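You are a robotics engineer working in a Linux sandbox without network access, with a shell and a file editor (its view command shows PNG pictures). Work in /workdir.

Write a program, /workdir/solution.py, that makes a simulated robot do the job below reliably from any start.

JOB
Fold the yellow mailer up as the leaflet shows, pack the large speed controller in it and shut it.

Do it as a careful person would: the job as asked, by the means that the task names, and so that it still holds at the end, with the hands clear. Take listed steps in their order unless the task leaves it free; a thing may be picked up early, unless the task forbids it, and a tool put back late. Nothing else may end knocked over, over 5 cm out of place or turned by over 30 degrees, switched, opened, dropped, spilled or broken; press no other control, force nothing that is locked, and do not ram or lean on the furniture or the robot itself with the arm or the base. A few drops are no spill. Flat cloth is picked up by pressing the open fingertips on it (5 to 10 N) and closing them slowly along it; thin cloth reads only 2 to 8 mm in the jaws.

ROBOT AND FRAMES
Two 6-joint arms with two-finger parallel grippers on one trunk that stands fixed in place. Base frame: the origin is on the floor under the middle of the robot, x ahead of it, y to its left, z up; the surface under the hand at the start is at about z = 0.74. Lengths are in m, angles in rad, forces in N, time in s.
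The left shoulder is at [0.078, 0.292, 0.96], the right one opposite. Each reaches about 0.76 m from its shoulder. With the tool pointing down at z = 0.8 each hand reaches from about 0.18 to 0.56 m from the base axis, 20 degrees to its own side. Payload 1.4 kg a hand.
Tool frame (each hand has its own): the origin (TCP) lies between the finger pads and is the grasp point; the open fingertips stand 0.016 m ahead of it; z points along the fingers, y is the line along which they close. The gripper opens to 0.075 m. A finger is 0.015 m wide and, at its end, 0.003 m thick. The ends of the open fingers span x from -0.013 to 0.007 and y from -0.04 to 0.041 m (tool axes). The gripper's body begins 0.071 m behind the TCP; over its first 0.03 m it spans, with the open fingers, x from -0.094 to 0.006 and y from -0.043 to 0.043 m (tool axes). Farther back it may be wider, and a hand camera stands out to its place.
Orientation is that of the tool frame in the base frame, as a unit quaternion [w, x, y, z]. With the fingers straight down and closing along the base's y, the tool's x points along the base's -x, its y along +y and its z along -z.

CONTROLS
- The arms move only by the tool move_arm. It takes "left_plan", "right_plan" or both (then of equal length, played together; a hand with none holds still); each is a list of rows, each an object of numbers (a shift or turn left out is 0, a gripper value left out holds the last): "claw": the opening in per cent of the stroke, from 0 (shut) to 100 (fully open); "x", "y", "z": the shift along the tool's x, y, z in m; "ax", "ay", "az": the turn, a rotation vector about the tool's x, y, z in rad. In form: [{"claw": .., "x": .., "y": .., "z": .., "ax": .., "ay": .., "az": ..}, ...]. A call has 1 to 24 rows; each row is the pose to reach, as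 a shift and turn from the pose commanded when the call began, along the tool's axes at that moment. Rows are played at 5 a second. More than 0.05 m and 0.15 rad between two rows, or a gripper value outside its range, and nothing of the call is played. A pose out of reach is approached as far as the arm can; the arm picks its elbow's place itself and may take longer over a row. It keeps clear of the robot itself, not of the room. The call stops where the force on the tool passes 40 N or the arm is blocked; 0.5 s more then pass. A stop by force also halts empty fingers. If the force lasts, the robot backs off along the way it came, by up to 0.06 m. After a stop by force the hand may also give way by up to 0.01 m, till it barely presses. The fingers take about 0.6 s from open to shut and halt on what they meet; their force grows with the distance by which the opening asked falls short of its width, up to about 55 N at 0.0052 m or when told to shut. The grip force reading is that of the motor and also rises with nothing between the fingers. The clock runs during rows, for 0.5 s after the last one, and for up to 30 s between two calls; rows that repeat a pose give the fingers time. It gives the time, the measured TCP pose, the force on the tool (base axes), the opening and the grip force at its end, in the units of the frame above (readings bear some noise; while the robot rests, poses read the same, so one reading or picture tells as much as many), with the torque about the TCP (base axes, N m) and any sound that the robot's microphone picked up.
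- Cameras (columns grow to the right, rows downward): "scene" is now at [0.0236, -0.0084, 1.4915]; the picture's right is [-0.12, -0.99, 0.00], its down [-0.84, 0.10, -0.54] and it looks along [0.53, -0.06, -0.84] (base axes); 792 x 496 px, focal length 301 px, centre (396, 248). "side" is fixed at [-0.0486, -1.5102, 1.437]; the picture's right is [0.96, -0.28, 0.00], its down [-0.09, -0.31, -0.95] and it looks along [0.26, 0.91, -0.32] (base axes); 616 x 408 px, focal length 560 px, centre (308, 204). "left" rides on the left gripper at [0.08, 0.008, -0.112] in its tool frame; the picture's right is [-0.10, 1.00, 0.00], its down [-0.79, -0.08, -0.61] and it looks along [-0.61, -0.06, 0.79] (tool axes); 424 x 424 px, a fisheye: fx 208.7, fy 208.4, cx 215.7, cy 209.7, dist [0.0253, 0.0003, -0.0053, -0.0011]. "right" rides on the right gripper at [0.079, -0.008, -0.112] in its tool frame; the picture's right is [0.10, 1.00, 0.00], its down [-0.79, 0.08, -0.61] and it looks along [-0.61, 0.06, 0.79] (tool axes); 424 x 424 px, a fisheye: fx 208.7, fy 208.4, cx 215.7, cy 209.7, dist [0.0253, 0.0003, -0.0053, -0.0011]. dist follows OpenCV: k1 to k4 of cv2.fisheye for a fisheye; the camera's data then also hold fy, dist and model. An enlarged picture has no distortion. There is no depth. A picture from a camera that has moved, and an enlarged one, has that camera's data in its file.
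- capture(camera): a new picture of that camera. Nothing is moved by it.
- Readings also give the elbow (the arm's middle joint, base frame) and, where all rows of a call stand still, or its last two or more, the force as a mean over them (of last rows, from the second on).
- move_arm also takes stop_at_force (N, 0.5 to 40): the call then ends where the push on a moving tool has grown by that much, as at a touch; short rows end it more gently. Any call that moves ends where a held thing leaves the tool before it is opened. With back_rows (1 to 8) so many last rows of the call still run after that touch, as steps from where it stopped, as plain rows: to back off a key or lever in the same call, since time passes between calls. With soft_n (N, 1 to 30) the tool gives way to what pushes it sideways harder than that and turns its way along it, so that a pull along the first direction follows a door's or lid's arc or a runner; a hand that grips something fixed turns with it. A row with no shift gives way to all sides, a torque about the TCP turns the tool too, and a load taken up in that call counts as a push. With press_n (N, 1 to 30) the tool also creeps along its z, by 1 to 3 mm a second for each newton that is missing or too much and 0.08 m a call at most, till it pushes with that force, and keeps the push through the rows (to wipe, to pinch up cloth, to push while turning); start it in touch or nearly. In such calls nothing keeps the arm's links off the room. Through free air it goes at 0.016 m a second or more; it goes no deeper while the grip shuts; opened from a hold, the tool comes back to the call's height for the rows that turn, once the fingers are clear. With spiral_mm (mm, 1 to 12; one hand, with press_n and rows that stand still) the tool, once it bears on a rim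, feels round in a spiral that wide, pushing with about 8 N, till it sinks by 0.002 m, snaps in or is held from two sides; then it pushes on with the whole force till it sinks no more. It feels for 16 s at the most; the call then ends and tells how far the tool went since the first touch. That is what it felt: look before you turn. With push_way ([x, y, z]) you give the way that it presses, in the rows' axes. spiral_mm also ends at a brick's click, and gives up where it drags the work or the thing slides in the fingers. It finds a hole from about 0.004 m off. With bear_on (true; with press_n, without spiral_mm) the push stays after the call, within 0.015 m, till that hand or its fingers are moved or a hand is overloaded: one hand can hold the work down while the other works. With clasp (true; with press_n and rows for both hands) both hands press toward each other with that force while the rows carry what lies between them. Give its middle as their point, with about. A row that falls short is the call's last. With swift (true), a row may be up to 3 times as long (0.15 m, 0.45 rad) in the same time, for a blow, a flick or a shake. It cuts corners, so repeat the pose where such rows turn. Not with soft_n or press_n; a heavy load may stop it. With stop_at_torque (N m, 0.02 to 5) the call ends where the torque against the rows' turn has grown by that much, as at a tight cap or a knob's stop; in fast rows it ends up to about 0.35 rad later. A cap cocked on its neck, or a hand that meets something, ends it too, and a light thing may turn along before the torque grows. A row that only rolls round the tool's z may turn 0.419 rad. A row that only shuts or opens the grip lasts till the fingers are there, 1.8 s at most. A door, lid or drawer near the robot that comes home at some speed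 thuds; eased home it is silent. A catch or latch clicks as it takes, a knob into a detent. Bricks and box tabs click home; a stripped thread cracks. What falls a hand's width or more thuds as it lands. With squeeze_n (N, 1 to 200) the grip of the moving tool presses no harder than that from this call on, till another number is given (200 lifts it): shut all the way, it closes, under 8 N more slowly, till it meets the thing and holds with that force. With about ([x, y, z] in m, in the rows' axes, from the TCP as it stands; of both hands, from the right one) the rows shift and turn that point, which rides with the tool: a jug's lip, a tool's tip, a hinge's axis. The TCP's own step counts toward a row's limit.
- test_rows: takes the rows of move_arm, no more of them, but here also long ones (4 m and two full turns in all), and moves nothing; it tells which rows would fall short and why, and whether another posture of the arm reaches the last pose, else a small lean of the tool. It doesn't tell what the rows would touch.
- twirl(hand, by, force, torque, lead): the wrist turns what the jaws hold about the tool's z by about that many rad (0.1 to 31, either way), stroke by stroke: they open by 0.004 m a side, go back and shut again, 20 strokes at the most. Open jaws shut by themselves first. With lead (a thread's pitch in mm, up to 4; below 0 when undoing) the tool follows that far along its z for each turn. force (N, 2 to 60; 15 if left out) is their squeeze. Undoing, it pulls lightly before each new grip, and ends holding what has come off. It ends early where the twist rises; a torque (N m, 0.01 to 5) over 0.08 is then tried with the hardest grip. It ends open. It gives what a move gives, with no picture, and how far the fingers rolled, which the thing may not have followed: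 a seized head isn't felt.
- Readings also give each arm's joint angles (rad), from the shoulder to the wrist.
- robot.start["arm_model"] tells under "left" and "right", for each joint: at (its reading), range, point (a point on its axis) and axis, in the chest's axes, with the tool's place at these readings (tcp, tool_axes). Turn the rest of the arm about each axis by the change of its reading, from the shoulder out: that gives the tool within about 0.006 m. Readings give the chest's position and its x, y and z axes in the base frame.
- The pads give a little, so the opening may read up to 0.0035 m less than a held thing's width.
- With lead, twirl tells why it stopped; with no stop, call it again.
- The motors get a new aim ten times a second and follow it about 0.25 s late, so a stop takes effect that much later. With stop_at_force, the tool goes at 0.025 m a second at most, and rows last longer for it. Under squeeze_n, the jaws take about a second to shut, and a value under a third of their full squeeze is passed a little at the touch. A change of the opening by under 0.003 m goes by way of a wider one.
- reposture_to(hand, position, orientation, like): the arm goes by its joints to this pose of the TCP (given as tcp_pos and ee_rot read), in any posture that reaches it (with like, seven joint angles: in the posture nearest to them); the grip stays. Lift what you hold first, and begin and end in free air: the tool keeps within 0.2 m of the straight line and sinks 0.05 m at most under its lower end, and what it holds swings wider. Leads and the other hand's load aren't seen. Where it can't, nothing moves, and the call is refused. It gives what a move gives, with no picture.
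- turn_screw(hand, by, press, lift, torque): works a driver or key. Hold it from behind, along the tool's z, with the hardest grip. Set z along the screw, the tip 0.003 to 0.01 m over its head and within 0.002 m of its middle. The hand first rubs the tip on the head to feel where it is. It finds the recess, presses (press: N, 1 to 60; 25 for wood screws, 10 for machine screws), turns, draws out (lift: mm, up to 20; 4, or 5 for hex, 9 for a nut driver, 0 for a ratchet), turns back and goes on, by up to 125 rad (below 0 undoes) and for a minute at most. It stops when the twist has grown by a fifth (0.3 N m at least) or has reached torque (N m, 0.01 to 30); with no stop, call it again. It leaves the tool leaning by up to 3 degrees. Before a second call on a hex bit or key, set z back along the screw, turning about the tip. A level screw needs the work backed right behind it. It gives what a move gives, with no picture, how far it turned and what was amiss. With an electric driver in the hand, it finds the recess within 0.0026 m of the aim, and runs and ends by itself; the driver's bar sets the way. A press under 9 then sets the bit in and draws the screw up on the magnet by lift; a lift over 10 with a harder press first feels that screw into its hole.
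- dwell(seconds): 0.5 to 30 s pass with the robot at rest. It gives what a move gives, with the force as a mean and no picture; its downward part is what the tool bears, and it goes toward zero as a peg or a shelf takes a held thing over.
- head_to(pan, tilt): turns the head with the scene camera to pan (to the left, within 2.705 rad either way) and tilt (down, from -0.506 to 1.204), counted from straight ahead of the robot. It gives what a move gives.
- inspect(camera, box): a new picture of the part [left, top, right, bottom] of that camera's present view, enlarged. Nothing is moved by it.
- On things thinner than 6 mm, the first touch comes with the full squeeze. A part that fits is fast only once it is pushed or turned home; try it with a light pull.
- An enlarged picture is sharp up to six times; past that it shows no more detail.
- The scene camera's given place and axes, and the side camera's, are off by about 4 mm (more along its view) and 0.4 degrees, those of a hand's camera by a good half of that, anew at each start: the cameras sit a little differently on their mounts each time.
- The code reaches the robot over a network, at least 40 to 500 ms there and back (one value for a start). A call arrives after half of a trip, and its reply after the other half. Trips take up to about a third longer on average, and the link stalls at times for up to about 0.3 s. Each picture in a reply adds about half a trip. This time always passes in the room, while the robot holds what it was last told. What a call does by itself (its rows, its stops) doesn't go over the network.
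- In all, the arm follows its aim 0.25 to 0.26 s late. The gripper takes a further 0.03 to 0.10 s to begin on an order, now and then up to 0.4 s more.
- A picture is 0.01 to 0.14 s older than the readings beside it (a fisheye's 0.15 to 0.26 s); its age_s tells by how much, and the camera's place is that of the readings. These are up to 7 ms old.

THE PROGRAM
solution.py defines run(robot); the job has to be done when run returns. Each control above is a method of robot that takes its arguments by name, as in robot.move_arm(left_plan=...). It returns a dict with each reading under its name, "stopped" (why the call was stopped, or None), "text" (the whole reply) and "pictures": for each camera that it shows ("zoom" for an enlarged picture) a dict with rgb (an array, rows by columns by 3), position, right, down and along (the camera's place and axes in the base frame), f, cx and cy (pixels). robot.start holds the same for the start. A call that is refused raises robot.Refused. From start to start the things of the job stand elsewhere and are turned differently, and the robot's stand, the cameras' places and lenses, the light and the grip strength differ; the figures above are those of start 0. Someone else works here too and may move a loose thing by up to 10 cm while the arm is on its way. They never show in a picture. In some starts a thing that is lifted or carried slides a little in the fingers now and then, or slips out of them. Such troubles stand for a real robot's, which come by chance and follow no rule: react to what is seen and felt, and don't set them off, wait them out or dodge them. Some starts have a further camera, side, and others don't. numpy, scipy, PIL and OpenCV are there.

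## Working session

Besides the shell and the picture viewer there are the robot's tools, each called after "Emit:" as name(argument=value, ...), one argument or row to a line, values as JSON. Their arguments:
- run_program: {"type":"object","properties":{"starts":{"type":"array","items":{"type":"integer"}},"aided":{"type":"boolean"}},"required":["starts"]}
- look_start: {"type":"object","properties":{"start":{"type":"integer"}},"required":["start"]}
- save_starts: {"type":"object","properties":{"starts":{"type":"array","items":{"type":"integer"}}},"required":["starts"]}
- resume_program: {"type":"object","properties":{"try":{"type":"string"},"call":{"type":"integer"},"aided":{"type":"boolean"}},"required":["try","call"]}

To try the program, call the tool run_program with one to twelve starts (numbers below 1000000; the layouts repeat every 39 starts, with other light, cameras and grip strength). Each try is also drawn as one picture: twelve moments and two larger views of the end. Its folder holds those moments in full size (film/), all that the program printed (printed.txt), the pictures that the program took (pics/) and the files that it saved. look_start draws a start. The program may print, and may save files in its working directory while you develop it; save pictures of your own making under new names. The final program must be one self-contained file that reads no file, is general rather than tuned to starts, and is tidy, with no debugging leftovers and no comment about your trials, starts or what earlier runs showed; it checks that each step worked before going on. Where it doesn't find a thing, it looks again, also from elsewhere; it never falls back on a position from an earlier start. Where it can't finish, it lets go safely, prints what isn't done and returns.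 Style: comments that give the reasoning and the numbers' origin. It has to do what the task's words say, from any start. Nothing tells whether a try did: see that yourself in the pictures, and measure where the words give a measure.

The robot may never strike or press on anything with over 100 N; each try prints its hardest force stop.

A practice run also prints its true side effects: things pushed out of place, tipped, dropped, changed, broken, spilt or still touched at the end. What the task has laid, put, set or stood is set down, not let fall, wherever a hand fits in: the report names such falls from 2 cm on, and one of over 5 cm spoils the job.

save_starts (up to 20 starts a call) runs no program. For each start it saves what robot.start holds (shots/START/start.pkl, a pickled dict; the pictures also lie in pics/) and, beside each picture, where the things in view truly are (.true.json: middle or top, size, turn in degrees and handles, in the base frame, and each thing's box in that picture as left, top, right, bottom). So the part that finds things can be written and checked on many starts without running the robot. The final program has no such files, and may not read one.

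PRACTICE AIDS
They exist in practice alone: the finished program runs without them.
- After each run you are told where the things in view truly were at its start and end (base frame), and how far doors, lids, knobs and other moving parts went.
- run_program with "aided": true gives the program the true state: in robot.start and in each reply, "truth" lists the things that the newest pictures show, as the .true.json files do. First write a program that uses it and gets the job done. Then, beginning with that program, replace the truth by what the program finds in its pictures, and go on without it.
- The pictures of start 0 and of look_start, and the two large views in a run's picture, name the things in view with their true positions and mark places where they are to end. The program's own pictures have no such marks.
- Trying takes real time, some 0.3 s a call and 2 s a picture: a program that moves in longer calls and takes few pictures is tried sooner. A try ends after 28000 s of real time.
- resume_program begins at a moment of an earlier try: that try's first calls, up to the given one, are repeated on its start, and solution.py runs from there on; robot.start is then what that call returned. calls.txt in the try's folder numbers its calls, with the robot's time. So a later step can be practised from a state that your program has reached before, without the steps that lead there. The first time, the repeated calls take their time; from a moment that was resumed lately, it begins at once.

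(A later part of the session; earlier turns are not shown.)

Emit:
run_program(
  starts=[61,63,69,95,71,72,73,74,76,77,78,86],
  aided=true,
)

```text
start 61: the program ran to its end; ended at 1173 s after 474 calls; force stops 0; side effects: none; picture: runs/101_start61/film.png
truly, at the start (base frame, m): yellow mailer middle [0.447, 0.235, 0.741], turned -83.0 degrees; large speed controller middle [0.507, -0.05, 0.758], turned 50.0 degrees; yellow mailer inside top [0.451, 0.236, 0.743], turned -83.0 degrees; red lead middle [0.315, -0.365, 0.743]; orange lead middle [0.37, -0.365, 0.743]; red plug middle [0.312, -0.479, 0.746], turned -180.0 degrees; yellow mailer left front ear middle [0.358, 0.327, 0.741], turned to -0.0 degrees (shut 90.0, open 0.0); yellow mailer front wall middle [0.37, 0.226, 0.741], turned to 0.0 degrees (shut 90.0, open 0.0); orange plug middle [0.367, -0.481, 0.746], turned -180.0 degrees; blue lead middle [0.425, -0.365, 0.743]; red plug middle [0.312, -0.251, 0.746], turned 0.0 degrees; blue plug middle [0.422, -0.481, 0.746], turned -180.0 degrees; orange plug middle [0.367, -0.248, 0.746], turned 0.0 degrees; yellow mailer left outer wall middle [0.433, 0.345, 0.741], turned to -0.0 degrees (shut 90.0, open 0.0); yellow mailer right front ear middle [0.384, 0.124, 0.741], turned to -0.0 degrees (shut 90.0, open 0.0); yellow mailer left wall top middle [0.429, 0.374, 0.741], turned to -0.0 degrees (shut 90.0, open 0.0)
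truly, at the end (base frame, m): yellow mailer middle [0.403, 0.058, 0.741], turned -84.0 degrees; large speed controller middle [0.415, 0.057, 0.761], turned 9.0 degrees; yellow mailer inside top [0.407, 0.059, 0.743], turned -84.0 degrees; red lead middle [0.315, -0.365, 0.743]; orange lead middle [0.37, -0.365, 0.743]; red plug middle [0.312, -0.479, 0.746], turned -180.0 degrees; orange plug middle [0.367, -0.481, 0.746], turned -180.0 degrees; red plug middle [0.312, -0.251, 0.746], turned 0.0 degrees; blue lead middle [0.425, -0.365, 0.743]; orange plug middle [0.367, -0.248, 0.746], turned 0.0 degrees; blue plug middle [0.422, -0.481, 0.746], turned -180.0 degrees; blue plug middle [0.422, -0.248, 0.746], turned 0.0 degrees; yellow mailer left wall top middle [0.394, 0.138, 0.795], turned to 86.0 degrees (shut 90.0, open 0.0); yellow mailer left front ear middle [0.365, 0.135, 0.767], turned to 89.4 degrees (shut 90.0, open 0.0); yellow mailer left outer wall middle [0.394, 0.141, 0.768], turned to 89.5 degrees (shut 90.0, open 0.0); yellow mailer left inner wall middle [0.395, 0.134, 0.769], turned to 93.2 degrees (shut 90.0, open 0.0)
truly, parts that move: yellow mailer left front ear turns from 90 (shut) to 0 (open) degrees: -0 at the start, -22.4 to 150.7 on the way, 89.4 at the end; yellow mailer front wall turns from 90 (shut) to 0 (open) degrees: 0 at the start, 0 to 144.3 on the way, 88.9 at the end; yellow mailer left outer wall turns from 90 (shut) to 0 (open) degrees: -0 at the start, -0.8 to 90.4 on the way, 89.5 at the end; yellow mailer right front ear turns from 90 (shut) to 0 (open) degrees: -0 at the start, -22.4 to 149.1 on the way, 89.4 at the end; yellow mailer left wall top turns from 90 (shut) to 0 (open) degrees: -0 at the start, -2.1 to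 98.9 on the way, 86 at the end; yellow mailer left inner wall turns from 90 (shut) to 0 (open) degrees: -0 at the start, -0 to 110.8 on the way, 93.2 at the end; yellow mailer back wall turns from 90 (shut) to 0 (open) degrees: -0 at the start, -0 to 148.4 on the way, 91.4 at the end; yellow mailer right outer wall turns from 90 (shut) to 0 (open) degrees: -0 at the start, -1.7 to 90.5 on the way, 89.5 at the end

start 63: the program ran to its end; ended at 1192 s after 479 calls; force stops 0; side effects: none; picture: runs/101_start63/film.png
truly, at the start (base frame, m): yellow mailer middle [0.271, 0.124, 0.741], turned -72.0 degrees; large speed controller middle [0.337, -0.135, 0.758], turned -155.0 degrees; yellow mailer inside top [0.275, 0.125, 0.743], turned -72.0 degrees; yellow mailer right inner wall middle [0.324, -0.036, 0.741], turned to -0.0 degrees (shut 90.0, open 0.0); yellow mailer right wall top middle [0.315, -0.009, 0.741], turned to -0.0 degrees (shut 90.0, open 0.0); yellow mailer right outer wall middle [0.306, 0.019, 0.741], turned to -0.0 degrees (shut 90.0, open 0.0); yellow mailer right front ear middle [0.231, 0.003, 0.741], turned to -0.0 degrees (shut 90.0, open 0.0); yellow mailer right back ear middle [0.376, 0.051, 0.741], turned to 0.0 degrees (shut 90.0, open 0.0); yellow mailer left back ear middle [0.312, 0.245, 0.741], turned to 0.0 degrees (shut 90.0, open 0.0); yellow mailer left lid wing middle [0.39, 0.259, 0.741], turned to 0.0 degrees (shut 90.0, open 0.0); yellow mailer left outer wall middle [0.236, 0.228, 0.741], turned to -0.0 degrees (shut 90.0, open 0.0); yellow mailer back wall middle [0.345, 0.148, 0.741], turned to -0.0 degrees (shut 90.0, open 0.0); yellow mailer left wall top middle [0.227, 0.257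, 0.741], turned to -0.0 degrees (shut 90.0, open 0.0); yellow mailer lid middle [0.418, 0.172, 0.741], turned to -0.0 degrees (shut 90.0, open 0.0); yellow mailer left inner wall middle [0.218, 0.284, 0.741], turned to -0.0 degrees (shut 90.0, open 0.0); blue plug middle [0.322, -0.299, 0.746], turned 0.0 degrees
truly, at the end (base frame, m): yellow mailer middle [0.413, 0.067, 0.741], turned -89.0 degrees; large speed controller middle [0.569, -0.238, 0.758], turned -169.0 degrees; yellow mailer inside top [0.417, 0.067, 0.743], turned -89.0 degrees; yellow mailer left lid wing middle [0.468, 0.159, 0.845], turned to 0.0 degrees (shut 90.0, open 0.0); yellow mailer right lid wing middle [0.47, -0.023, 0.845], turned to 1.2 degrees (shut 90.0, open 0.0); yellow mailer left wall top middle [0.412, 0.147, 0.796], turned to 70.0 degrees (shut 90.0, open 0.0); yellow mailer right wall top middle [0.414, -0.013, 0.795], turned to 85.5 degrees (shut 90.0, open 0.0); blue plug middle [0.322, -0.299, 0.746], turned 0.0 degrees; yellow mailer left outer wall middle [0.412, 0.15, 0.768], turned to 89.8 degrees (shut 90.0, open 0.0); yellow mailer left front ear middle [0.383, 0.147, 0.767], turned to 89.5 degrees (shut 90.0, open 0.0); yellow mailer right outer wall middle [0.414, -0.016, 0.768], turned to 89.5 degrees (shut 90.0, open 0.0); yellow mailer right front ear middle [0.385, -0.013, 0.767], turned to 89.4 degrees (shut 90.0, open 0.0); yellow mailer left inner wall middle [0.412, 0.143, 0.771], turned to 108.3 degrees (shut 90.0, open 0.0); yellow mailer right inner wall middle [0.414, -0.009, 0.769], turned to 93.7 degrees (shut 90.0, open 0.0); yellow mailer left back ear middle [0.442, 0.148, 0.768], turned to 89.5 degrees (shut 90.0, open 0.0); yellow mailer right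 back ear middle [0.445, -0.013, 0.768], turned to 89.4 degrees (shut 90.0, open 0.0)
truly, parts that move: yellow mailer right inner wall turns from 90 (shut) to 0 (open) degrees: -0 at the start, -0.2 to 110.9 on the way, 93.7 at the end; yellow mailer right wall top turns from 90 (shut) to 0 (open) degrees: -0 at the start, -3.6 to 97.8 on the way, 85.5 at the end; yellow mailer right outer wall turns from 90 (shut) to 0 (open) degrees: -0 at the start, -1.6 to 90.4 on the way, 89.5 at the end; yellow mailer right front ear turns from 90 (shut) to 0 (open) degrees: -0 at the start, -24.9 to 147.8 on the way, 89.4 at the end; yellow mailer right back ear turns from 90 (shut) to 0 (open) degrees: 0 at the start, -26 to 153.1 on the way, 89.4 at the end; yellow mailer left back ear turns from 90 (shut) to 0 (open) degrees: 0 at the start, -26 to 156.1 on the way, 89.5 at the end; yellow mailer left lid wing turns from 90 (shut) to 0 (open) degrees: 0 at the start, 0 to 0.1 on the way, 0 at the end; yellow mailer left outer wall turns from 90 (shut) to 0 (open) degrees: -0 at the start, -1.5 to 90.4 on the way, 89.8 at the end

start 69: the program ran to its end; ended at 1349 s after 543 calls; force stops 1, the hardest at 40 N; side effects: none; picture: runs/101_start69/film.png
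truly, at the start (base frame, m): yellow mailer middle [0.368, 0.076, 0.741], turned -41.0 degrees; large speed controller middle [0.337, -0.236, 0.758], turned 120.0 degrees; yellow mailer inside top [0.371, 0.079, 0.743], turned -41.0 degrees; yellow mailer left back ear middle [0.341, 0.201, 0.741], turned to 0.0 degrees (shut 90.0, open 0.0); yellow mailer back wall middle [0.419, 0.136, 0.741], turned to -0.0 degrees (shut 90.0, open 0.0); yellow mailer left outer wall middle [0.285, 0.148, 0.741], turned to -0.0 degrees (shut 90.0, open 0.0); yellow mailer left wall top middle [0.262, 0.167, 0.741], turned to -0.0 degrees (shut 90.0, open 0.0); yellow mailer left lid wing middle [0.4, 0.253, 0.741], turned to 0.0 degrees (shut 90.0, open 0.0); yellow mailer lid middle [0.469, 0.194, 0.741], turned to -0.0 degrees (shut 90.0, open 0.0); yellow mailer left inner wall middle [0.24, 0.186, 0.741], turned to -0.0 degrees (shut 90.0, open 0.0); yellow mailer left front ear middle [0.241, 0.085, 0.741], turned to -0.0 degrees (shut 90.0, open 0.0); orange lead middle [0.27, -0.465, 0.743]; yellow mailer front wall middle [0.318, 0.017, 0.741], turned to 0.0 degrees (shut 90.0, open 0.0); red lead middle [0.215, -0.465, 0.743]; blue lead middle [0.325, -0.465, 0.743]; yellow mailer right back ear middle [0.496, 0.068, 0.741], turned to 0.0 degrees (shut 90.0, open 0.0)
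truly, at the end (base frame, m): yellow mailer middle [0.397, 0.064, 0.741], turned -81.0 degrees; large speed controller middle [0.4, 0.062, 0.761], turned 100.0 degrees; yellow mailer inside top [0.401, 0.064, 0.743], turned -81.0 degrees; orange plug middle [0.267, -0.348, 0.746], turned 0.0 degrees; blue plug middle [0.322, -0.348, 0.746], turned 0.0 degrees; red plug middle [0.212, -0.351, 0.746], turned 0.0 degrees; orange lead middle [0.27, -0.465, 0.743]; blue lead middle [0.325, -0.465, 0.743]; red lead middle [0.215, -0.465, 0.743]; orange plug middle [0.267, -0.581, 0.746], turned -180.0 degrees; blue plug middle [0.322, -0.581, 0.746], turned -180.0 degrees; red plug middle [0.212, -0.579, 0.746], turned -180.0 degrees; yellow mailer left wall top middle [0.385, 0.143, 0.795], turned to 85.2 degrees (shut 90.0, open 0.0); yellow mailer left front ear middle [0.354, 0.138, 0.768], turned to 89.4 degrees (shut 90.0, open 0.0); yellow mailer left outer wall middle [0.384, 0.146, 0.768], turned to 89.5 degrees (shut 90.0, open 0.0); yellow mailer left inner wall middle [0.386, 0.139, 0.769], turned to 94.0 degrees (shut 90.0, open 0.0)
truly, parts that move: yellow mailer left back ear turns from 90 (shut) to 0 (open) degrees: 0 at the start, -26.4 to 153.7 on the way, 89.4 at the end; yellow mailer back wall turns from 90 (shut) to 0 (open) degrees: -0 at the start, -0 to 147.4 on the way, 91.4 at the end; yellow mailer left outer wall turns from 90 (shut) to 0 (open) degrees: -0 at the start, -1.5 to 90.3 on the way, 89.5 at the end; yellow mailer left wall top turns from 90 (shut) to 0 (open) degrees: -0 at the start, -2.9 to 98.7 on the way, 85.2 at the end; yellow mailer left lid wing turns from 90 (shut) to 0 (open) degrees: 0 at the start, 0 to 165.3 on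 the way, 94.5 at the end; yellow mailer lid turns from 90 (shut) to 0 (open) degrees: -0 at the start, -4.4 to 91.3 on the way, 91.1 at the end; yellow mailer left inner wall turns from 90 (shut) to 0 (open) degrees: -0 at the start, -0 to 111.6 on the way, 94 at the end; yellow mailer left front ear turns from 90 (shut) to 0 (open) degrees: -0 at the start, -27.9 to 152.3 on the way, 89.4 at the end

start 95: the program ran to its end; ended at 1470 s after 579 calls; force stops 0; side effects: none; picture: runs/101_start95/film.png
truly, at the start (base frame, m): yellow mailer middle [0.384, 0.1, 0.741], turned -49.0 degrees; large speed controller middle [0.225, -0.045, 0.758], turned -85.0 degrees; yellow mailer inside top [0.387, 0.103, 0.743], turned -49.0 degrees; yellow mailer left back ear middle [0.374, 0.228, 0.741], turned to 0.0 degrees (shut 90.0, open 0.0); yellow mailer left lid wing middle [0.441, 0.271, 0.741], turned to 0.0 degrees (shut 90.0, open 0.0); yellow mailer left inner wall middle [0.273, 0.228, 0.741], turned to -0.0 degrees (shut 90.0, open 0.0); yellow mailer left wall top middle [0.292, 0.206, 0.741], turned to -0.0 degrees (shut 90.0, open 0.0); yellow mailer left outer wall middle [0.311, 0.183, 0.741], turned to -0.0 degrees (shut 90.0, open 0.0); yellow mailer back wall middle [0.443, 0.152, 0.741], turned to -0.0 degrees (shut 90.0, open 0.0); yellow mailer lid middle [0.5, 0.202, 0.741], turned to -0.0 degrees (shut 90.0, open 0.0); yellow mailer front wall middle [0.325, 0.049, 0.741], turned to 0.0 degrees (shut 90.0, open 0.0); yellow mailer right front ear middle [0.393, -0.027, 0.741], turned to -0.0 degrees (shut 90.0, open 0.0); yellow mailer left front ear middle [0.259, 0.127, 0.741], turned to -0.0 degrees (shut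 90.0, open 0.0); yellow mailer tuck flap middle [0.555, 0.249, 0.741], turned to -0.0 degrees (shut 90.0, open 0.0); yellow mailer right outer wall middle [0.456, 0.017, 0.741], turned to -0.0 degrees (shut 90.0, open 0.0); yellow mailer right lid wing middle [0.561, 0.133, 0.741], turned to 0.0 degrees (shut 90.0, open 0.0)
truly, at the end (base frame, m): yellow mailer middle [0.412, 0.077, 0.741], turned -88.0 degrees; large speed controller middle [0.418, 0.074, 0.761], turned -176.0 degrees; yellow mailer inside top [0.416, 0.077, 0.743], turned -88.0 degrees; orange plug middle [0.267, -0.348, 0.746], turned 0.0 degrees; blue plug middle [0.322, -0.348, 0.746], turned 0.0 degrees; red plug middle [0.212, -0.351, 0.746], turned 0.0 degrees; orange lead middle [0.27, -0.465, 0.743]; blue lead middle [0.325, -0.465, 0.743]; red lead middle [0.215, -0.465, 0.743]; orange plug middle [0.267, -0.581, 0.746], turned -180.0 degrees; blue plug middle [0.322, -0.581, 0.746], turned -180.0 degrees; red plug middle [0.212, -0.579, 0.746], turned -180.0 degrees; yellow mailer left wall top middle [0.41, 0.157, 0.795], turned to 85.0 degrees (shut 90.0, open 0.0); yellow mailer left front ear middle [0.379, 0.156, 0.768], turned to 89.4 degrees (shut 90.0, open 0.0); yellow mailer left outer wall middle [0.409, 0.161, 0.768], turned to 89.5 degrees (shut 90.0, open 0.0); yellow mailer left inner wall middle [0.41, 0.153, 0.769], turned to 94.2 degrees (shut 90.0, open 0.0)
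truly, parts that move: yellow mailer left back ear turns from 90 (shut) to 0 (open) degrees: 0 at the start, -26.3 to 153.8 on the way, 89.4 at the end; yellow mailer left lid wing turns from 90 (shut) to 0 (open) degrees: 0 at the start, 0 to 168.6 on the way, 94.5 at the end; yellow mailer left inner wall turns from 90 (shut) to 0 (open) degrees: -0 at the start, -0 to 112 on the way, 94.2 at the end; yellow mailer left wall top turns from 90 (shut) to 0 (open) degrees: -0 at the start, -3.2 to 98.8 on the way, 85 at the end; yellow mailer left outer wall turns from 90 (shut) to 0 (open) degrees: -0 at the start, -1.6 to 90.4 on the way, 89.5 at the end; yellow mailer back wall turns from 90 (shut) to 0 (open) degrees: -0 at the start, -0 to 147.4 on the way, 91.4 at the end; yellow mailer lid turns from 90 (shut) to 0 (open) degrees: -0 at the start, -3.6 to 91.2 on the way, 91.1 at the end; yellow mailer front wall turns from 90 (shut) to 0 (open) degrees: 0 at the start, 0 to 144.6 on the way, 87.6 at the end

start 71: the program ran to its end; ended at 1156 s after 438 calls; force stops 0; side effects: none; picture: runs/101_start71/film.png
truly, at the start (base frame, m): yellow mailer middle [0.429, 0.141, 0.741], turned -111.0 degrees; large speed controller middle [0.545, -0.133, 0.758], turned -125.0 degrees; yellow mailer inside top [0.433, 0.14, 0.743], turned -111.0 degrees; red lead middle [0.315, -0.465, 0.743]; yellow mailer front wall middle [0.357, 0.169, 0.741], turned to 0.0 degrees (shut 90.0, open 0.0); red plug middle [0.312, -0.351, 0.746], turned 0.0 degrees; yellow mailer left front ear middle [0.395, 0.264, 0.741], turned to -0.0 degrees (shut 90.0, open 0.0); orange lead middle [0.37, -0.465, 0.743]; orange plug middle [0.367, -0.349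, 0.746], turned 0.0 degrees; blue lead middle [0.425, -0.465, 0.743]; red plug middle [0.312, -0.579, 0.746], turned 180.0 degrees; yellow mailer left outer wall middle [0.469, 0.244, 0.741], turned to -0.0 degrees (shut 90.0, open 0.0); blue plug middle [0.422, -0.349, 0.746], turned 0.0 degrees; yellow mailer left wall top middle [0.48, 0.272, 0.741], turned to -0.0 degrees (shut 90.0, open 0.0); yellow mailer right front ear middle [0.321, 0.074, 0.741], turned to 0.0 degrees (shut 90.0, open 0.0); orange plug middle [0.367, -0.581, 0.746], turned 180.0 degrees
truly, at the end (base frame, m): yellow mailer middle [0.416, 0.053, 0.741], turned -81.0 degrees; large speed controller middle [0.577, -0.093, 0.758], turned -172.0 degrees; yellow mailer inside top [0.42, 0.053, 0.743], turned -81.0 degrees; yellow mailer right wall top middle [0.434, -0.061, 0.787], turned to 53.7 degrees (shut 90.0, open 0.0); yellow mailer left inner wall middle [0.39, 0.22, 0.744], turned to 6.8 degrees (shut 90.0, open 0.0); yellow mailer right inner wall middle [0.429, -0.035, 0.794], turned to 64.6 degrees (shut 90.0, open 0.0); yellow mailer left wall top middle [0.394, 0.191, 0.742], turned to -0.7 degrees (shut 90.0, open 0.0); yellow mailer right outer wall middle [0.431, -0.046, 0.763], turned to 52.1 degrees (shut 90.0, open 0.0); yellow mailer right lid wing middle [0.489, -0.028, 0.845], turned to 1.4 degrees (shut 90.0, open 0.0); yellow mailer left lid wing middle [0.461, 0.152, 0.845], turned to 0.0 degrees (shut 90.0, open 0.0); yellow mailer right front ear middle [0.397, -0.033, 0.768], turned to 85.3 degrees (shut 90.0, open 0.0); yellow mailer left outer wall middle [0.399, 0.162, 0.742], turned to 0.2 degrees (shut 90.0, open 0.0); yellow mailer left front ear middle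 [0.372, 0.129, 0.768], turned to 84.8 degrees (shut 90.0, open 0.0); yellow mailer right back ear middle [0.46, -0.023, 0.769], turned to 86.0 degrees (shut 90.0, open 0.0); yellow mailer left back ear middle [0.435, 0.138, 0.769], turned to 87.4 degrees (shut 90.0, open 0.0); blue plug middle [0.422, -0.349, 0.746], turned 0.0 degrees
truly, parts that move: yellow mailer front wall turns from 90 (shut) to 0 (open) degrees: 0 at the start, 0 to 146.9 on the way, 85 at the end; yellow mailer left front ear turns from 90 (shut) to 0 (open) degrees: -0 at the start, -27.9 to 150.5 on the way, 84.8 at the end; yellow mailer left outer wall turns from 90 (shut) to 0 (open) degrees: -0 at the start, -1.3 to 1 on the way, 0.2 at the end; yellow mailer left wall top turns from 90 (shut) to 0 (open) degrees: -0 at the start, -2.9 to 12 on the way, -0.7 at the end; yellow mailer right front ear turns from 90 (shut) to 0 (open) degrees: 0 at the start, -27.9 to 150 on the way, 85.3 at the end; yellow mailer left inner wall turns from 90 (shut) to 0 (open) degrees: -0 at the start, -0 to 24.7 on the way, 6.8 at the end; yellow mailer back wall turns from 90 (shut) to 0 (open) degrees: 0 at the start, 0 to 143.6 on the way, 84.8 at the end; yellow mailer left back ear turns from 90 (shut) to 0 (open) degrees: 0 at the start, -16.6 to 154.8 on the way, 87.4 at the end

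start 72: the program ran to its end; ended at 1049 s after 442 calls; force stops 0; side effects: none; picture: runs/101_start72/film.png
truly, at the start (base frame, m): yellow mailer middle [0.408, -0.014, 0.741], turned -22.0 degrees; large speed controller middle [0.487, -0.231, 0.758], turned 156.0 degrees; yellow mailer inside top [0.41, -0.01, 0.743], turned -22.0 degrees; red plug middle [0.262, -0.529, 0.746], turned 180.0 degrees; orange plug middle [0.317, -0.531, 0.746], turned 180.0 degrees; blue plug middle [0.372, -0.531, 0.746], turned 180.0 degrees; red lead middle [0.265, -0.415, 0.743]; yellow mailer left inner wall middle [0.252, 0.049, 0.741], turned to -0.0 degrees (shut 90.0, open 0.0); orange lead middle [0.32, -0.415, 0.743]; yellow mailer left wall top middle [0.279, 0.038, 0.741], turned to -0.0 degrees (shut 90.0, open 0.0); yellow mailer left outer wall middle [0.306, 0.027, 0.741], turned to -0.0 degrees (shut 90.0, open 0.0); yellow mailer left back ear middle [0.342, 0.095, 0.741], turned to 0.0 degrees (shut 90.0, open 0.0); blue lead middle [0.375, -0.415, 0.743]; yellow mailer left front ear middle [0.285, -0.047, 0.741], turned to -0.0 degrees (shut 90.0, open 0.0); yellow mailer left lid wing middle [0.381, 0.164, 0.741], turned to 0.0 degrees (shut 90.0, open 0.0); yellow mailer back wall middle [0.437, 0.059, 0.741], turned to -0.0 degrees (shut 90.0, open 0.0)
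truly, at the end (base frame, m): yellow mailer middle [0.419, 0.058, 0.741], turned -84.0 degrees; large speed controller middle [0.598, -0.183, 0.758], turned -170.0 degrees; yellow mailer inside top [0.423, 0.058, 0.743], turned -84.0 degrees; yellow mailer left inner wall middle [0.401, 0.226, 0.745], turned to 7.2 degrees (shut 90.0, open 0.0); yellow mailer left wall top middle [0.404, 0.197, 0.742], turned to -0.8 degrees (shut 90.0, open 0.0); yellow mailer right lid wing middle [0.485, -0.027, 0.845], turned to 1.2 degrees (shut 90.0, open 0.0); blue plug middle [0.372, -0.299, 0.746], turned 0.0 degrees; yellow mailer right wall top middle [0.427, -0.022, 0.796], turned to 70.0 degrees (shut 90.0, open 0.0); yellow mailer left lid wing middle [0.466, 0.155, 0.845], turned to 0.1 degrees (shut 90.0, open 0.0); yellow mailer left outer wall middle [0.408, 0.167, 0.742], turned to 0.4 degrees (shut 90.0, open 0.0); yellow mailer left front ear middle [0.38, 0.137, 0.768], turned to 82.8 degrees (shut 90.0, open 0.0); yellow mailer right outer wall middle [0.428, -0.025, 0.768], turned to 89.7 degrees (shut 90.0, open 0.0); yellow mailer right front ear middle [0.397, -0.025, 0.768], turned to 89.5 degrees (shut 90.0, open 0.0); yellow mailer right inner wall middle [0.427, -0.018, 0.771], turned to 108.2 degrees (shut 90.0, open 0.0); orange plug middle [0.317, -0.299, 0.746], turned 0.0 degrees; yellow mailer right back ear middle [0.458, -0.018, 0.768], turned to 89.5 degrees (shut 90.0, open 0.0)
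truly, parts that move: yellow mailer left inner wall turns from 90 (shut) to 0 (open) degrees: -0 at the start, -0 to 28 on the way, 7.2 at the end; yellow mailer left wall top turns from 90 (shut) to 0 (open) degrees: -0 at the start, -3 to 10.8 on the way, -0.8 at the end; yellow mailer left outer wall turns from 90 (shut) to 0 (open) degrees: -0 at the start, -1.5 to 1.2 on the way, 0.4 at the end; yellow mailer left back ear turns from 90 (shut) to 0 (open) degrees: 0 at the start, -52.3 to 154.3 on the way, 86.6 at the end; yellow mailer left front ear turns from 90 (shut) to 0 (open) degrees: -0 at the start, -32.6 to 147.9 on the way, 82.8 at the end; yellow mailer left lid wing turns from 90 (shut) to 0 (open) degrees: 0 at the start, 0 to 0.1 on the way, 0.1 at the end; yellow mailer back wall turns from 90 (shut) to 0 (open) degrees: -0 at the start, -0 to 154.9 on the way, 86.9 at the end; yellow mailer tuck flap turns from 90 (shut) to 0 (open) degrees: -0 at the start, -3 to 0.2 on the way, -1.3 at the end

start 73: the program ran to its end; ended at 581 s after 247 calls; force stops 0; side effects: none; picture: runs/101_start73/film.png
truly, at the start (base frame, m): yellow mailer middle [0.444, 0.002, 0.741], turned -110.0 degrees; large speed controller middle [0.657, -0.182, 0.758], turned 132.0 degrees; yellow mailer inside top [0.448, 0.001, 0.743], turned -110.0 degrees; yellow mailer front wall middle [0.372, 0.029, 0.741], turned to 0.0 degrees (shut 90.0, open 0.0); yellow mailer left front ear middle [0.408, 0.125, 0.741], turned to -0.0 degrees (shut 90.0, open 0.0); yellow mailer right front ear middle [0.337, -0.067, 0.741], turned to -0.0 degrees (shut 90.0, open 0.0); yellow mailer right inner wall middle [0.385, -0.156, 0.741],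 turned to -0.0 degrees (shut 90.0, open 0.0); yellow mailer right wall top middle [0.395, -0.129, 0.741], turned to -0.0 degrees (shut 90.0, open 0.0); yellow mailer right outer wall middle [0.406, -0.101, 0.741], turned to -0.0 degrees (shut 90.0, open 0.0); yellow mailer left outer wall middle [0.483, 0.105, 0.741], turned to -0.0 degrees (shut 90.0, open 0.0); yellow mailer left wall top middle [0.493, 0.133, 0.741], turned to -0.0 degrees (shut 90.0, open 0.0); yellow mailer right back ear middle [0.48, -0.12, 0.741], turned to 0.0 degrees (shut 90.0, open 0.0); yellow mailer left inner wall middle [0.503, 0.16, 0.741], turned to -0.0 degrees (shut 90.0, open 0.0); red plug middle [0.362, -0.351, 0.746], turned 0.0 degrees; yellow mailer back wall middle [0.518, -0.025, 0.741], turned to -0.0 degrees (shut 90.0, open 0.0); orange plug middle [0.417, -0.348, 0.746], turned 0.0 degrees
truly, at the end (base frame, m): yellow mailer middle [0.393, 0.066, 0.741], turned -93.0 degrees; large speed controller middle [0.579, -0.231, 0.758], turned 100.0 degrees; yellow mailer inside top [0.397, 0.066, 0.743], turned -93.0 degrees; yellow mailer right inner wall middle [0.384, -0.102, 0.745], turned to 8.1 degrees (shut 90.0, open 0.0); yellow mailer left inner wall middle [0.402, 0.235, 0.744], turned to 5.9 degrees (shut 90.0, open 0.0); yellow mailer right wall top middle [0.386, -0.073, 0.742], turned to -0.9 degrees (shut 90.0, open 0.0); yellow mailer left wall top middle [0.4, 0.206, 0.742], turned to -0.9 degrees (shut 90.0, open 0.0); yellow mailer right front ear middle [0.324, -0.027, 0.768], turned to -41.1 degrees (shut 90.0, open 0.0); yellow mailer left front ear middle [0.334, 0.166, 0.768], turned to -41.1 degrees (shut 90.0, open 0.0); yellow mailer right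 outer wall middle [0.387, -0.043, 0.742], turned to 0.2 degrees (shut 90.0, open 0.0); yellow mailer left outer wall middle [0.399, 0.176, 0.742], turned to 0.1 degrees (shut 90.0, open 0.0); yellow mailer right back ear middle [0.459, -0.039, 0.756], turned to 0.0 degrees (shut 90.0, open 0.0); yellow mailer left back ear middle [0.47, 0.165, 0.757], turned to 2.7 degrees (shut 90.0, open 0.0); red plug middle [0.362, -0.351, 0.746], turned 0.0 degrees; orange plug middle [0.417, -0.348, 0.746], turned 0.0 degrees; yellow mailer right lid wing middle [0.523, -0.032, 0.802], turned to 0.0 degrees (shut 90.0, open 0.0)
truly, parts that move: yellow mailer front wall turns from 90 (shut) to 0 (open) degrees: 0 at the start, 0 to 159.4 on the way, 94.9 at the end; yellow mailer left front ear turns from 90 (shut) to 0 (open) degrees: -0 at the start, -73.5 to 1 on the way, -41.1 at the end; yellow mailer right front ear turns from 90 (shut) to 0 (open) degrees: -0 at the start, -73.5 to -0 on the way, -41.1 at the end; yellow mailer right inner wall turns from 90 (shut) to 0 (open) degrees: -0 at the start, -0 to 29.8 on the way, 8.1 at the end; yellow mailer right wall top turns from 90 (shut) to 0 (open) degrees: -0 at the start, -3.2 to 6.2 on the way, -0.9 at the end; yellow mailer right outer wall turns from 90 (shut) to 0 (open) degrees: -0 at the start, -1.6 to 0.4 on the way, 0.2 at the end; yellow mailer left outer wall turns from 90 (shut) to 0 (open) degrees: -0 at the start, -1.2 to 0.9 on the way, 0.1 at the end; yellow mailer left wall top turns from 90 (shut) to 0 (open) degrees: -0 at the start, -2.6 to 12.4 on the way, -0.9 at the end

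start 74: the program ran to its end; ended at 1155 s after 502 calls; force stops 0; side effects: none; picture: runs/101_start74/film.png
truly, at the start (base frame, m): yellow mailer middle [0.32, 0.068, 0.741], turned -63.0 degrees; large speed controller middle [0.483, -0.074, 0.758], turned -171.0 degrees; yellow mailer inside top [0.324, 0.07, 0.743], turned -63.0 degrees; red lead middle [0.265, -0.415, 0.743]; orange lead middle [0.32, -0.415, 0.743]; red plug middle [0.262, -0.529, 0.746], turned -180.0 degrees; orange plug middle [0.317, -0.531, 0.746], turned -180.0 degrees; blue lead middle [0.375, -0.415, 0.743]; yellow mailer left outer wall middle [0.27, 0.166, 0.741], turned to -0.0 degrees (shut 90.0, open 0.0); yellow mailer left back ear middle [0.342, 0.194, 0.741], turned to 0.0 degrees (shut 90.0, open 0.0); yellow mailer left wall top middle [0.257, 0.193, 0.741], turned to -0.0 degrees (shut 90.0, open 0.0); blue plug middle [0.372, -0.531, 0.746], turned -180.0 degrees; red plug middle [0.262, -0.301, 0.746], turned 0.0 degrees; yellow mailer back wall middle [0.39, 0.103, 0.741], turned to -0.0 degrees (shut 90.0, open 0.0); orange plug middle [0.317, -0.298, 0.746], turned 0.0 degrees; yellow mailer left front ear middle [0.206, 0.124, 0.741], turned to -0.0 degrees (shut 90.0, open 0.0)
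truly, at the end (base frame, m): yellow mailer middle [0.414, 0.06, 0.741], turned -82.0 degrees; large speed controller middle [0.419, 0.058, 0.761], turned -170.0 degrees; yellow mailer inside top [0.418, 0.06, 0.743], turned -82.0 degrees; red lead middle [0.265, -0.415, 0.743]; orange lead middle [0.32, -0.415, 0.743]; red plug middle [0.262, -0.301, 0.746], turned 0.0 degrees; orange plug middle [0.317, -0.298, 0.746], turned 0.0 degrees; blue lead middle [0.375, -0.415, 0.743]; blue plug middle [0.372, -0.298, 0.746], turned 0.0 degrees; red plug middle [0.262, -0.529, 0.746], turned -180.0 degrees; orange plug middle [0.317, -0.531, 0.746], turned -180.0 degrees; blue plug middle [0.372, -0.531, 0.746], turned -180.0 degrees; yellow mailer left wall top middle [0.403, 0.139, 0.795], turned to 86.1 degrees (shut 90.0, open 0.0); yellow mailer left front ear middle [0.372, 0.135, 0.768], turned to 89.4 degrees (shut 90.0, open 0.0); yellow mailer left outer wall middle [0.402, 0.143, 0.768], turned to 89.5 degrees (shut 90.0, open 0.0); yellow mailer left inner wall middle [0.403, 0.135, 0.769], turned to 93.1 degrees (shut 90.0, open 0.0)
truly, parts that move: yellow mailer left outer wall turns from 90 (shut) to 0 (open) degrees: -0 at the start, -1.3 to 90.5 on the way, 89.5 at the end; yellow mailer left back ear turns from 90 (shut) to 0 (open) degrees: 0 at the start, -44 to 155.7 on the way, 89.4 at the end; yellow mailer left wall top turns from 90 (shut) to 0 (open) degrees: -0 at the start, -2.8 to 99.2 on the way, 86.1 at the end; yellow mailer back wall turns from 90 (shut) to 0 (open) degrees: -0 at the start, -0 to 152.6 on the way, 91.4 at the end; yellow mailer left front ear turns from 90 (shut) to 0 (open) degrees: -0 at the start, -30.4 to 153.3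 on the way, 89.4 at the end; yellow mailer left inner wall turns from 90 (shut) to 0 (open) degrees: -0 at the start, -0 to 111.2 on the way, 93.1 at the end; yellow mailer left lid wing turns from 90 (shut) to 0 (open) degrees: 0 at the start, 0 to 172 on the way, 94.6 at the end; yellow mailer right back ear turns from 90 (shut) to 0 (open) degrees: 0 at the start, -44 to 155.4 on the way, 89.4 at the end

start 76: the program ran to its end; ended at 1476 s after 628 calls; force stops 1, the hardest at 40 N; side effects: none; picture: runs/101_start76/film.png
truly, at the start (base frame, m): yellow mailer middle [0.369, 0.15, 0.741], turned 7.0 degrees; large speed controller middle [0.354, -0.073, 0.758], turned -14.0 degrees; yellow mailer inside top [0.369, 0.154, 0.743], turned 7.0 degrees; yellow mailer back wall middle [0.36, 0.228, 0.741], turned to -0.0 degrees (shut 90.0, open 0.0); yellow mailer left back ear middle [0.258, 0.214, 0.741], turned to 0.0 degrees (shut 90.0, open 0.0); yellow mailer lid middle [0.351, 0.303, 0.741], turned to -0.0 degrees (shut 90.0, open 0.0); yellow mailer left lid wing middle [0.26, 0.293, 0.741], turned to 0.0 degrees (shut 90.0, open 0.0); yellow mailer left outer wall middle [0.26, 0.137, 0.741], turned to -0.0 degrees (shut 90.0, open 0.0); yellow mailer left front ear middle [0.277, 0.062, 0.741], turned to -0.0 degrees (shut 90.0, open 0.0); yellow mailer right back ear middle [0.461, 0.238, 0.741], turned to 0.0 degrees (shut 90.0, open 0.0); yellow mailer left wall top middle [0.23, 0.133, 0.741], turned to -0.0 degrees (shut 90.0, open 0.0); yellow mailer right lid wing middle [0.441, 0.315, 0.741], turned to 0.0 degrees (shut 90.0, open 0.0); yellow mailer tuck flap middle [0.342, 0.376, 0.741], turned to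 -0.0 degrees (shut 90.0, open 0.0); yellow mailer front wall middle [0.378, 0.073, 0.741], turned to 0.0 degrees (shut 90.0, open 0.0); yellow mailer right outer wall middle [0.478, 0.163, 0.741], turned to -0.0 degrees (shut 90.0, open 0.0); yellow mailer left inner wall middle [0.201, 0.13, 0.741], turned to -0.0 degrees (shut 90.0, open 0.0)
truly, at the end (base frame, m): yellow mailer middle [0.405, 0.068, 0.741], turned -81.0 degrees; large speed controller middle [0.416, 0.068, 0.761], turned 10.0 degrees; yellow mailer inside top [0.409, 0.069, 0.743], turned -81.0 degrees; orange plug middle [0.267, -0.431, 0.746], turned 180.0 degrees; blue plug middle [0.322, -0.431, 0.746], turned 180.0 degrees; orange lead middle [0.27, -0.315, 0.743]; red plug middle [0.212, -0.429, 0.746], turned 180.0 degrees; blue lead middle [0.325, -0.315, 0.743]; red lead middle [0.215, -0.315, 0.743]; orange plug middle [0.267, -0.199, 0.746], turned 0.0 degrees; blue plug middle [0.322, -0.199, 0.746], turned 0.0 degrees; red plug middle [0.212, -0.201, 0.746], turned 0.0 degrees; yellow mailer left wall top middle [0.393, 0.147, 0.795], turned to 85.8 degrees (shut 90.0, open 0.0); yellow mailer left front ear middle [0.363, 0.142, 0.767], turned to 89.4 degrees (shut 90.0, open 0.0); yellow mailer left outer wall middle [0.392, 0.151, 0.768], turned to 89.5 degrees (shut 90.0, open 0.0); yellow mailer left inner wall middle [0.393, 0.143, 0.769], turned to 93.4 degrees (shut 90.0, open 0.0)
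truly, parts that move: yellow mailer back wall turns from 90 (shut) to 0 (open) degrees: -0 at the start, -0.1 to 147.5 on the way, 91.4 at the end; yellow mailer left back ear turns from 90 (shut) to 0 (open) degrees: 0 at the start, -26.4 to 152.6 on the way, 89.4 at the end; yellow mailer lid turns from 90 (shut) to 0 (open) degrees: -0 at the start, -4.2 to 91.2 on the way, 91.1 at the end; yellow mailer left lid wing turns from 90 (shut) to 0 (open) degrees: 0 at the start, 0 to 166.1 on the way, 94.6 at the end; yellow mailer left outer wall turns from 90 (shut) to 0 (open) degrees: -0 at the start, -1.8 to 90 on the way, 89.5 at the end; yellow mailer left front ear turns from 90 (shut) to 0 (open) degrees: -0 at the start, -27.3 to 147.6 on the way, 89.4 at the end; yellow mailer right back ear turns from 90 (shut) to 0 (open) degrees: 0 at the start, -26.4 to 152.4 on the way, 89.4 at the end; yellow mailer left wall top turns from 90 (shut) to 0 (open) degrees: -0 at the start, -3.4 to 98.1 on the way, 85.8 at the end

start 77: the program ran to its end; ended at 1324 s after 559 calls; force stops 0; side effects: none; picture: runs/101_start77/film.png
truly, at the start (base frame, m): yellow mailer middle [0.324, 0.1, 0.741], turned -109.0 degrees; large speed controller middle [0.373, -0.14, 0.758], turned -157.0 degrees; yellow mailer inside top [0.328, 0.098, 0.743], turned -109.0 degrees; yellow mailer left outer wall middle [0.36, 0.204, 0.741], turned to -0.0 degrees (shut 90.0, open 0.0); blue lead middle [0.325, -0.465, 0.743]; yellow mailer left wall top middle [0.37, 0.232, 0.741], turned to -0.0 degrees (shut 90.0, open 0.0); yellow mailer left back ear middle [0.43, 0.171, 0.741], turned to 0.0 degrees (shut 90.0, open 0.0); yellow mailer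 left front ear middle [0.285, 0.221, 0.741], turned to -0.0 degrees (shut 90.0, open 0.0); orange lead middle [0.27, -0.465, 0.743]; blue plug middle [0.322, -0.581, 0.746], turned 180.0 degrees; yellow mailer left inner wall middle [0.38, 0.259, 0.741], turned to -0.0 degrees (shut 90.0, open 0.0); yellow mailer back wall middle [0.398, 0.074, 0.741], turned to -0.0 degrees (shut 90.0, open 0.0); yellow mailer front wall middle [0.251, 0.125, 0.741], turned to 0.0 degrees (shut 90.0, open 0.0); orange plug middle [0.267, -0.581, 0.746], turned 180.0 degrees; red lead middle [0.215, -0.465, 0.743]; blue plug middle [0.322, -0.349, 0.746], turned 0.0 degrees
truly, at the end (base frame, m): yellow mailer middle [0.425, 0.054, 0.741], turned -84.0 degrees; large speed controller middle [0.428, 0.053, 0.761], turned -175.0 degrees; yellow mailer inside top [0.429, 0.055, 0.743], turned -84.0 degrees; orange plug middle [0.267, -0.349, 0.746], turned 0.0 degrees; blue plug middle [0.322, -0.349, 0.746], turned 0.0 degrees; red plug middle [0.212, -0.351, 0.746], turned 0.0 degrees; orange lead middle [0.27, -0.465, 0.743]; blue lead middle [0.325, -0.465, 0.743]; red lead middle [0.215, -0.465, 0.743]; orange plug middle [0.267, -0.581, 0.746], turned 180.0 degrees; blue plug middle [0.322, -0.581, 0.746], turned 180.0 degrees; red plug middle [0.212, -0.579, 0.746], turned 180.0 degrees; yellow mailer left wall top middle [0.417, 0.134, 0.795], turned to 85.5 degrees (shut 90.0, open 0.0); yellow mailer left front ear middle [0.386, 0.131, 0.768], turned to 89.4 degrees (shut 90.0, open 0.0); yellow mailer left outer wall middle [0.416, 0.137, 0.768], turned to 89.5 degrees (shut 90.0, open 0.0); yellow mailer left inner wall middle [0.417, 0.13, 0.769], turned to 93.7 degrees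 (shut 90.0, open 0.0)
truly, parts that move: yellow mailer left outer wall turns from 90 (shut) to 0 (open) degrees: -0 at the start, -1.2 to 90.5 on the way, 89.5 at the end; yellow mailer left wall top turns from 90 (shut) to 0 (open) degrees: -0 at the start, -2.7 to 98.9 on the way, 85.5 at the end; yellow mailer left back ear turns from 90 (shut) to 0 (open) degrees: 0 at the start, -47.5 to 155.5 on the way, 89.4 at the end; yellow mailer left front ear turns from 90 (shut) to 0 (open) degrees: -0 at the start, -27.9 to 150.8 on the way, 89.4 at the end; yellow mailer left inner wall turns from 90 (shut) to 0 (open) degrees: -0 at the start, -0.1 to 113.9 on the way, 93.7 at the end; yellow mailer back wall turns from 90 (shut) to 0 (open) degrees: -0 at the start, -0 to 153.6 on the way, 91.4 at the end; yellow mailer front wall turns from 90 (shut) to 0 (open) degrees: 0 at the start, 0 to 146.9 on the way, 85.5 at the end; yellow mailer lid turns from 90 (shut) to 0 (open) degrees: -0 at the start, -4.8 to 91.2 on the way, 91.1 at the end

start 78: the program ran to its end; ended at 1102 s after 485 calls; force stops 0; side effects: none; picture: runs/101_start78/film.png
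truly, at the start (base frame, m): yellow mailer middle [0.349, 0.117, 0.741], turned -29.0 degrees; large speed controller middle [0.391, -0.152, 0.758], turned 13.0 degrees; yellow mailer inside top [0.351, 0.121, 0.743], turned -29.0 degrees; yellow mailer left outer wall middle [0.254, 0.171, 0.741], turned to -0.0 degrees (shut 90.0, open 0.0); yellow mailer left back ear middle [0.298, 0.234, 0.741], turned to 0.0 degrees (shut 90.0, open 0.0); yellow mailer left wall top middle [0.228, 0.186, 0.741], turned to -0.0 degrees (shut 90.0, open 0.0); yellow mailer left inner wall middle [0.202, 0.2, 0.741], turned to -0.0 degrees (shut 90.0, open 0.0); yellow mailer right front ear middle [0.401, 0.0, 0.741], turned to -0.0 degrees (shut 90.0, open 0.0); yellow mailer left front ear middle [0.223, 0.101, 0.741], turned to -0.0 degrees (shut 90.0, open 0.0); yellow mailer back wall middle [0.388, 0.185, 0.741], turned to -0.0 degrees (shut 90.0, open 0.0); yellow mailer front wall middle [0.311, 0.05, 0.741], turned to 0.0 degrees (shut 90.0, open 0.0); yellow mailer left lid wing middle [0.346, 0.297, 0.741], turned to 0.0 degrees (shut 90.0, open 0.0); yellow mailer lid middle [0.425, 0.252, 0.741], turned to -0.0 degrees (shut 90.0, open 0.0); blue plug middle [0.322, -0.349, 0.746], turned 0.0 degrees; orange plug middle [0.267, -0.349, 0.746], turned 0.0 degrees; yellow mailer right outer wall middle [0.445, 0.063, 0.741], turned to -0.0 degrees (shut 90.0, open 0.0)
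truly, at the end (base frame, m): yellow mailer middle [0.409, 0.048, 0.741], turned -82.0 degrees; large speed controller middle [0.575, -0.101, 0.758], turned 11.0 degrees; yellow mailer inside top [0.413, 0.049, 0.743], turned -82.0 degrees; yellow mailer left inner wall middle [0.387, 0.216, 0.744], turned to 5.6 degrees (shut 90.0, open 0.0); yellow mailer left wall top middle [0.391, 0.187, 0.742], turned to -0.8 degrees (shut 90.0, open 0.0); yellow mailer right lid wing middle [0.482, -0.034, 0.845], turned to 1.3 degrees (shut 90.0, open 0.0); yellow mailer right wall top middle [0.42, -0.031, 0.796], turned to 70.9 degrees (shut 90.0, open 0.0); yellow mailer left lid wing middle [0.458, 0.147, 0.845], turned to 0.0 degrees (shut 90.0, open 0.0); yellow mailer right front ear middle [0.389, -0.035, 0.768], turned to 89.4 degrees (shut 90.0, open 0.0); yellow mailer left outer wall middle [0.395, 0.157, 0.742], turned to 0.5 degrees (shut 90.0, open 0.0); yellow mailer right outer wall middle [0.421, -0.034, 0.768], turned to 89.4 degrees (shut 90.0, open 0.0); yellow mailer left front ear middle [0.367, 0.125, 0.768], turned to 85.8 degrees (shut 90.0, open 0.0); yellow mailer right inner wall middle [0.42, -0.026, 0.771], turned to 104.1 degrees (shut 90.0, open 0.0); yellow mailer right back ear middle [0.452, -0.027, 0.769], turned to 89.4 degrees (shut 90.0, open 0.0); yellow mailer left back ear middle [0.43, 0.133, 0.769], turned to 87.6 degrees (shut 90.0, open 0.0); blue plug middle [0.322, -0.349, 0.746], turned 0.0 degrees
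truly, parts that move: yellow mailer left outer wall turns from 90 (shut) to 0 (open) degrees: -0 at the start, -1.1 to 1.7 on the way, 0.5 at the end; yellow mailer left back ear turns from 90 (shut) to 0 (open) degrees: 0 at the start, -24.2 to 156.6 on the way, 87.6 at the end; yellow mailer left wall top turns from 90 (shut) to 0 (open) degrees: -0 at the start, -2.6 to 11.7 on the way, -0.8 at the end; yellow mailer left inner wall turns from 90 (shut) to 0 (open) degrees: -0 at the start, -0 to 23.8 on the way, 5.6 at the end; yellow mailer right front ear turns from 90 (shut) to 0 (open) degrees: -0 at the start, -28.5 to 151.8 on the way, 89.4 at the end; yellow mailer left front ear turns from 90 (shut) to 0 (open) degrees: -0 at the start, -28.5 to 153.7 on the way, 85.8 at the end; yellow mailer back wall turns from 90 (shut) to 0 (open) degrees: -0 at the start, -0 to 146.8 on the way, 84.4 at the end; yellow mailer front wall turns from 90 (shut) to 0 (open) degrees: 0 at the start, -0.1 to 147.1 on the way, 85 at the end

start 86: the program ran to its end; ended at 1398 s after 615 calls; force stops 0; side effects: none; picture: runs/101_start86/film.png
truly, at the start (base frame, m): yellow mailer middle [0.416, 0.102, 0.741], turned 126.0 degrees; large speed controller middle [0.479, -0.162, 0.758], turned 62.0 degrees; yellow mailer inside top [0.412, 0.1, 0.743], turned 126.0 degrees; orange lead middle [0.27, -0.465, 0.743]; blue lead middle [0.325, -0.465, 0.743]; red lead middle [0.215, -0.465, 0.743]; yellow mailer right back ear middle [0.294, 0.141, 0.741], turned to 0.0 degrees (shut 90.0, open 0.0); orange plug middle [0.267, -0.349, 0.746], turned 0.0 degrees; blue plug middle [0.322, -0.349, 0.746], turned 0.0 degrees; yellow mailer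 right outer wall middle [0.351, 0.192, 0.741], turned to -0.0 degrees (shut 90.0, open 0.0); yellow mailer right wall top middle [0.334, 0.216, 0.741], turned to -0.0 degrees (shut 90.0, open 0.0); red plug middle [0.212, -0.351, 0.746], turned 0.0 degrees; yellow mailer right inner wall middle [0.317, 0.239, 0.741], turned to -0.0 degrees (shut 90.0, open 0.0); yellow mailer right lid wing middle [0.236, 0.086, 0.741], turned to 0.0 degrees (shut 90.0, open 0.0); orange plug middle [0.267, -0.581, 0.746], turned 180.0 degrees; blue plug middle [0.322, -0.581, 0.746], turned 180.0 degrees
truly, at the end (base frame, m): yellow mailer middle [0.405, 0.073, 0.741], turned -81.0 degrees; large speed controller middle [0.408, 0.074, 0.761], turned 10.0 degrees; yellow mailer inside top [0.409, 0.074, 0.743], turned -81.0 degrees; orange plug middle [0.267, -0.349, 0.746], turned 0.0 degrees; blue plug middle [0.322, -0.349, 0.746], turned 0.0 degrees; red plug middle [0.212, -0.351, 0.746], turned 0.0 degrees; orange lead middle [0.27, -0.465, 0.743]; red lead middle [0.215, -0.465, 0.743]; blue lead middle [0.325, -0.465, 0.743]; orange plug middle [0.267, -0.581, 0.746], turned 180.0 degrees; yellow mailer left wall top middle [0.392, 0.152, 0.795], turned to 85.3 degrees (shut 90.0, open 0.0); red plug middle [0.212, -0.579, 0.746], turned 180.0 degrees; blue plug middle [0.322, -0.581, 0.746], turned 180.0 degrees; yellow mailer left front ear middle [0.362, 0.148, 0.768], turned to 89.4 degrees (shut 90.0, open 0.0); yellow mailer left outer wall middle [0.392, 0.156, 0.768], turned to 89.5 degrees (shut 90.0, open 0.0); yellow mailer left inner wall middle [0.393, 0.149, 0.769], turned to 93.9 degrees (shut 90.0, open 0.0)
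truly, parts that move: yellow mailer right back ear turns from 90 (shut) to 0 (open) degrees: 0 at the start, -48.8 to 153.9 on the way, 89.4 at the end; yellow mailer right outer wall turns from 90 (shut) to 0 (open) degrees: -0 at the start, -1.1 to 90.5 on the way, 89.5 at the end; yellow mailer right wall top turns from 90 (shut) to 0 (open) degrees: -0 at the start, -3 to 99.1 on the way, 85.3 at the end; yellow mailer right inner wall turns from 90 (shut) to 0 (open) degrees: -0 at the start, -0.1 to 110.4 on the way, 93.9 at the end; yellow mailer right lid wing turns from 90 (shut) to 0 (open) degrees: 0 at the start, 0 to 165.3 on the way, 92.8 at the end; yellow mailer right front ear turns from 90 (shut) to 0 (open) degrees: -0 at the start, -29.3 to 151.3 on the way, 89.4 at the end; yellow mailer front wall turns from 90 (shut) to 0 (open) degrees: 0 at the start, 0 to 147.2 on the way, 86.5 at the end; yellow mailer left outer wall turns from 90 (shut) to 0 (open) degrees: -0 at the start, -1.2 to 90.4 on the way, 89.5 at the end
```

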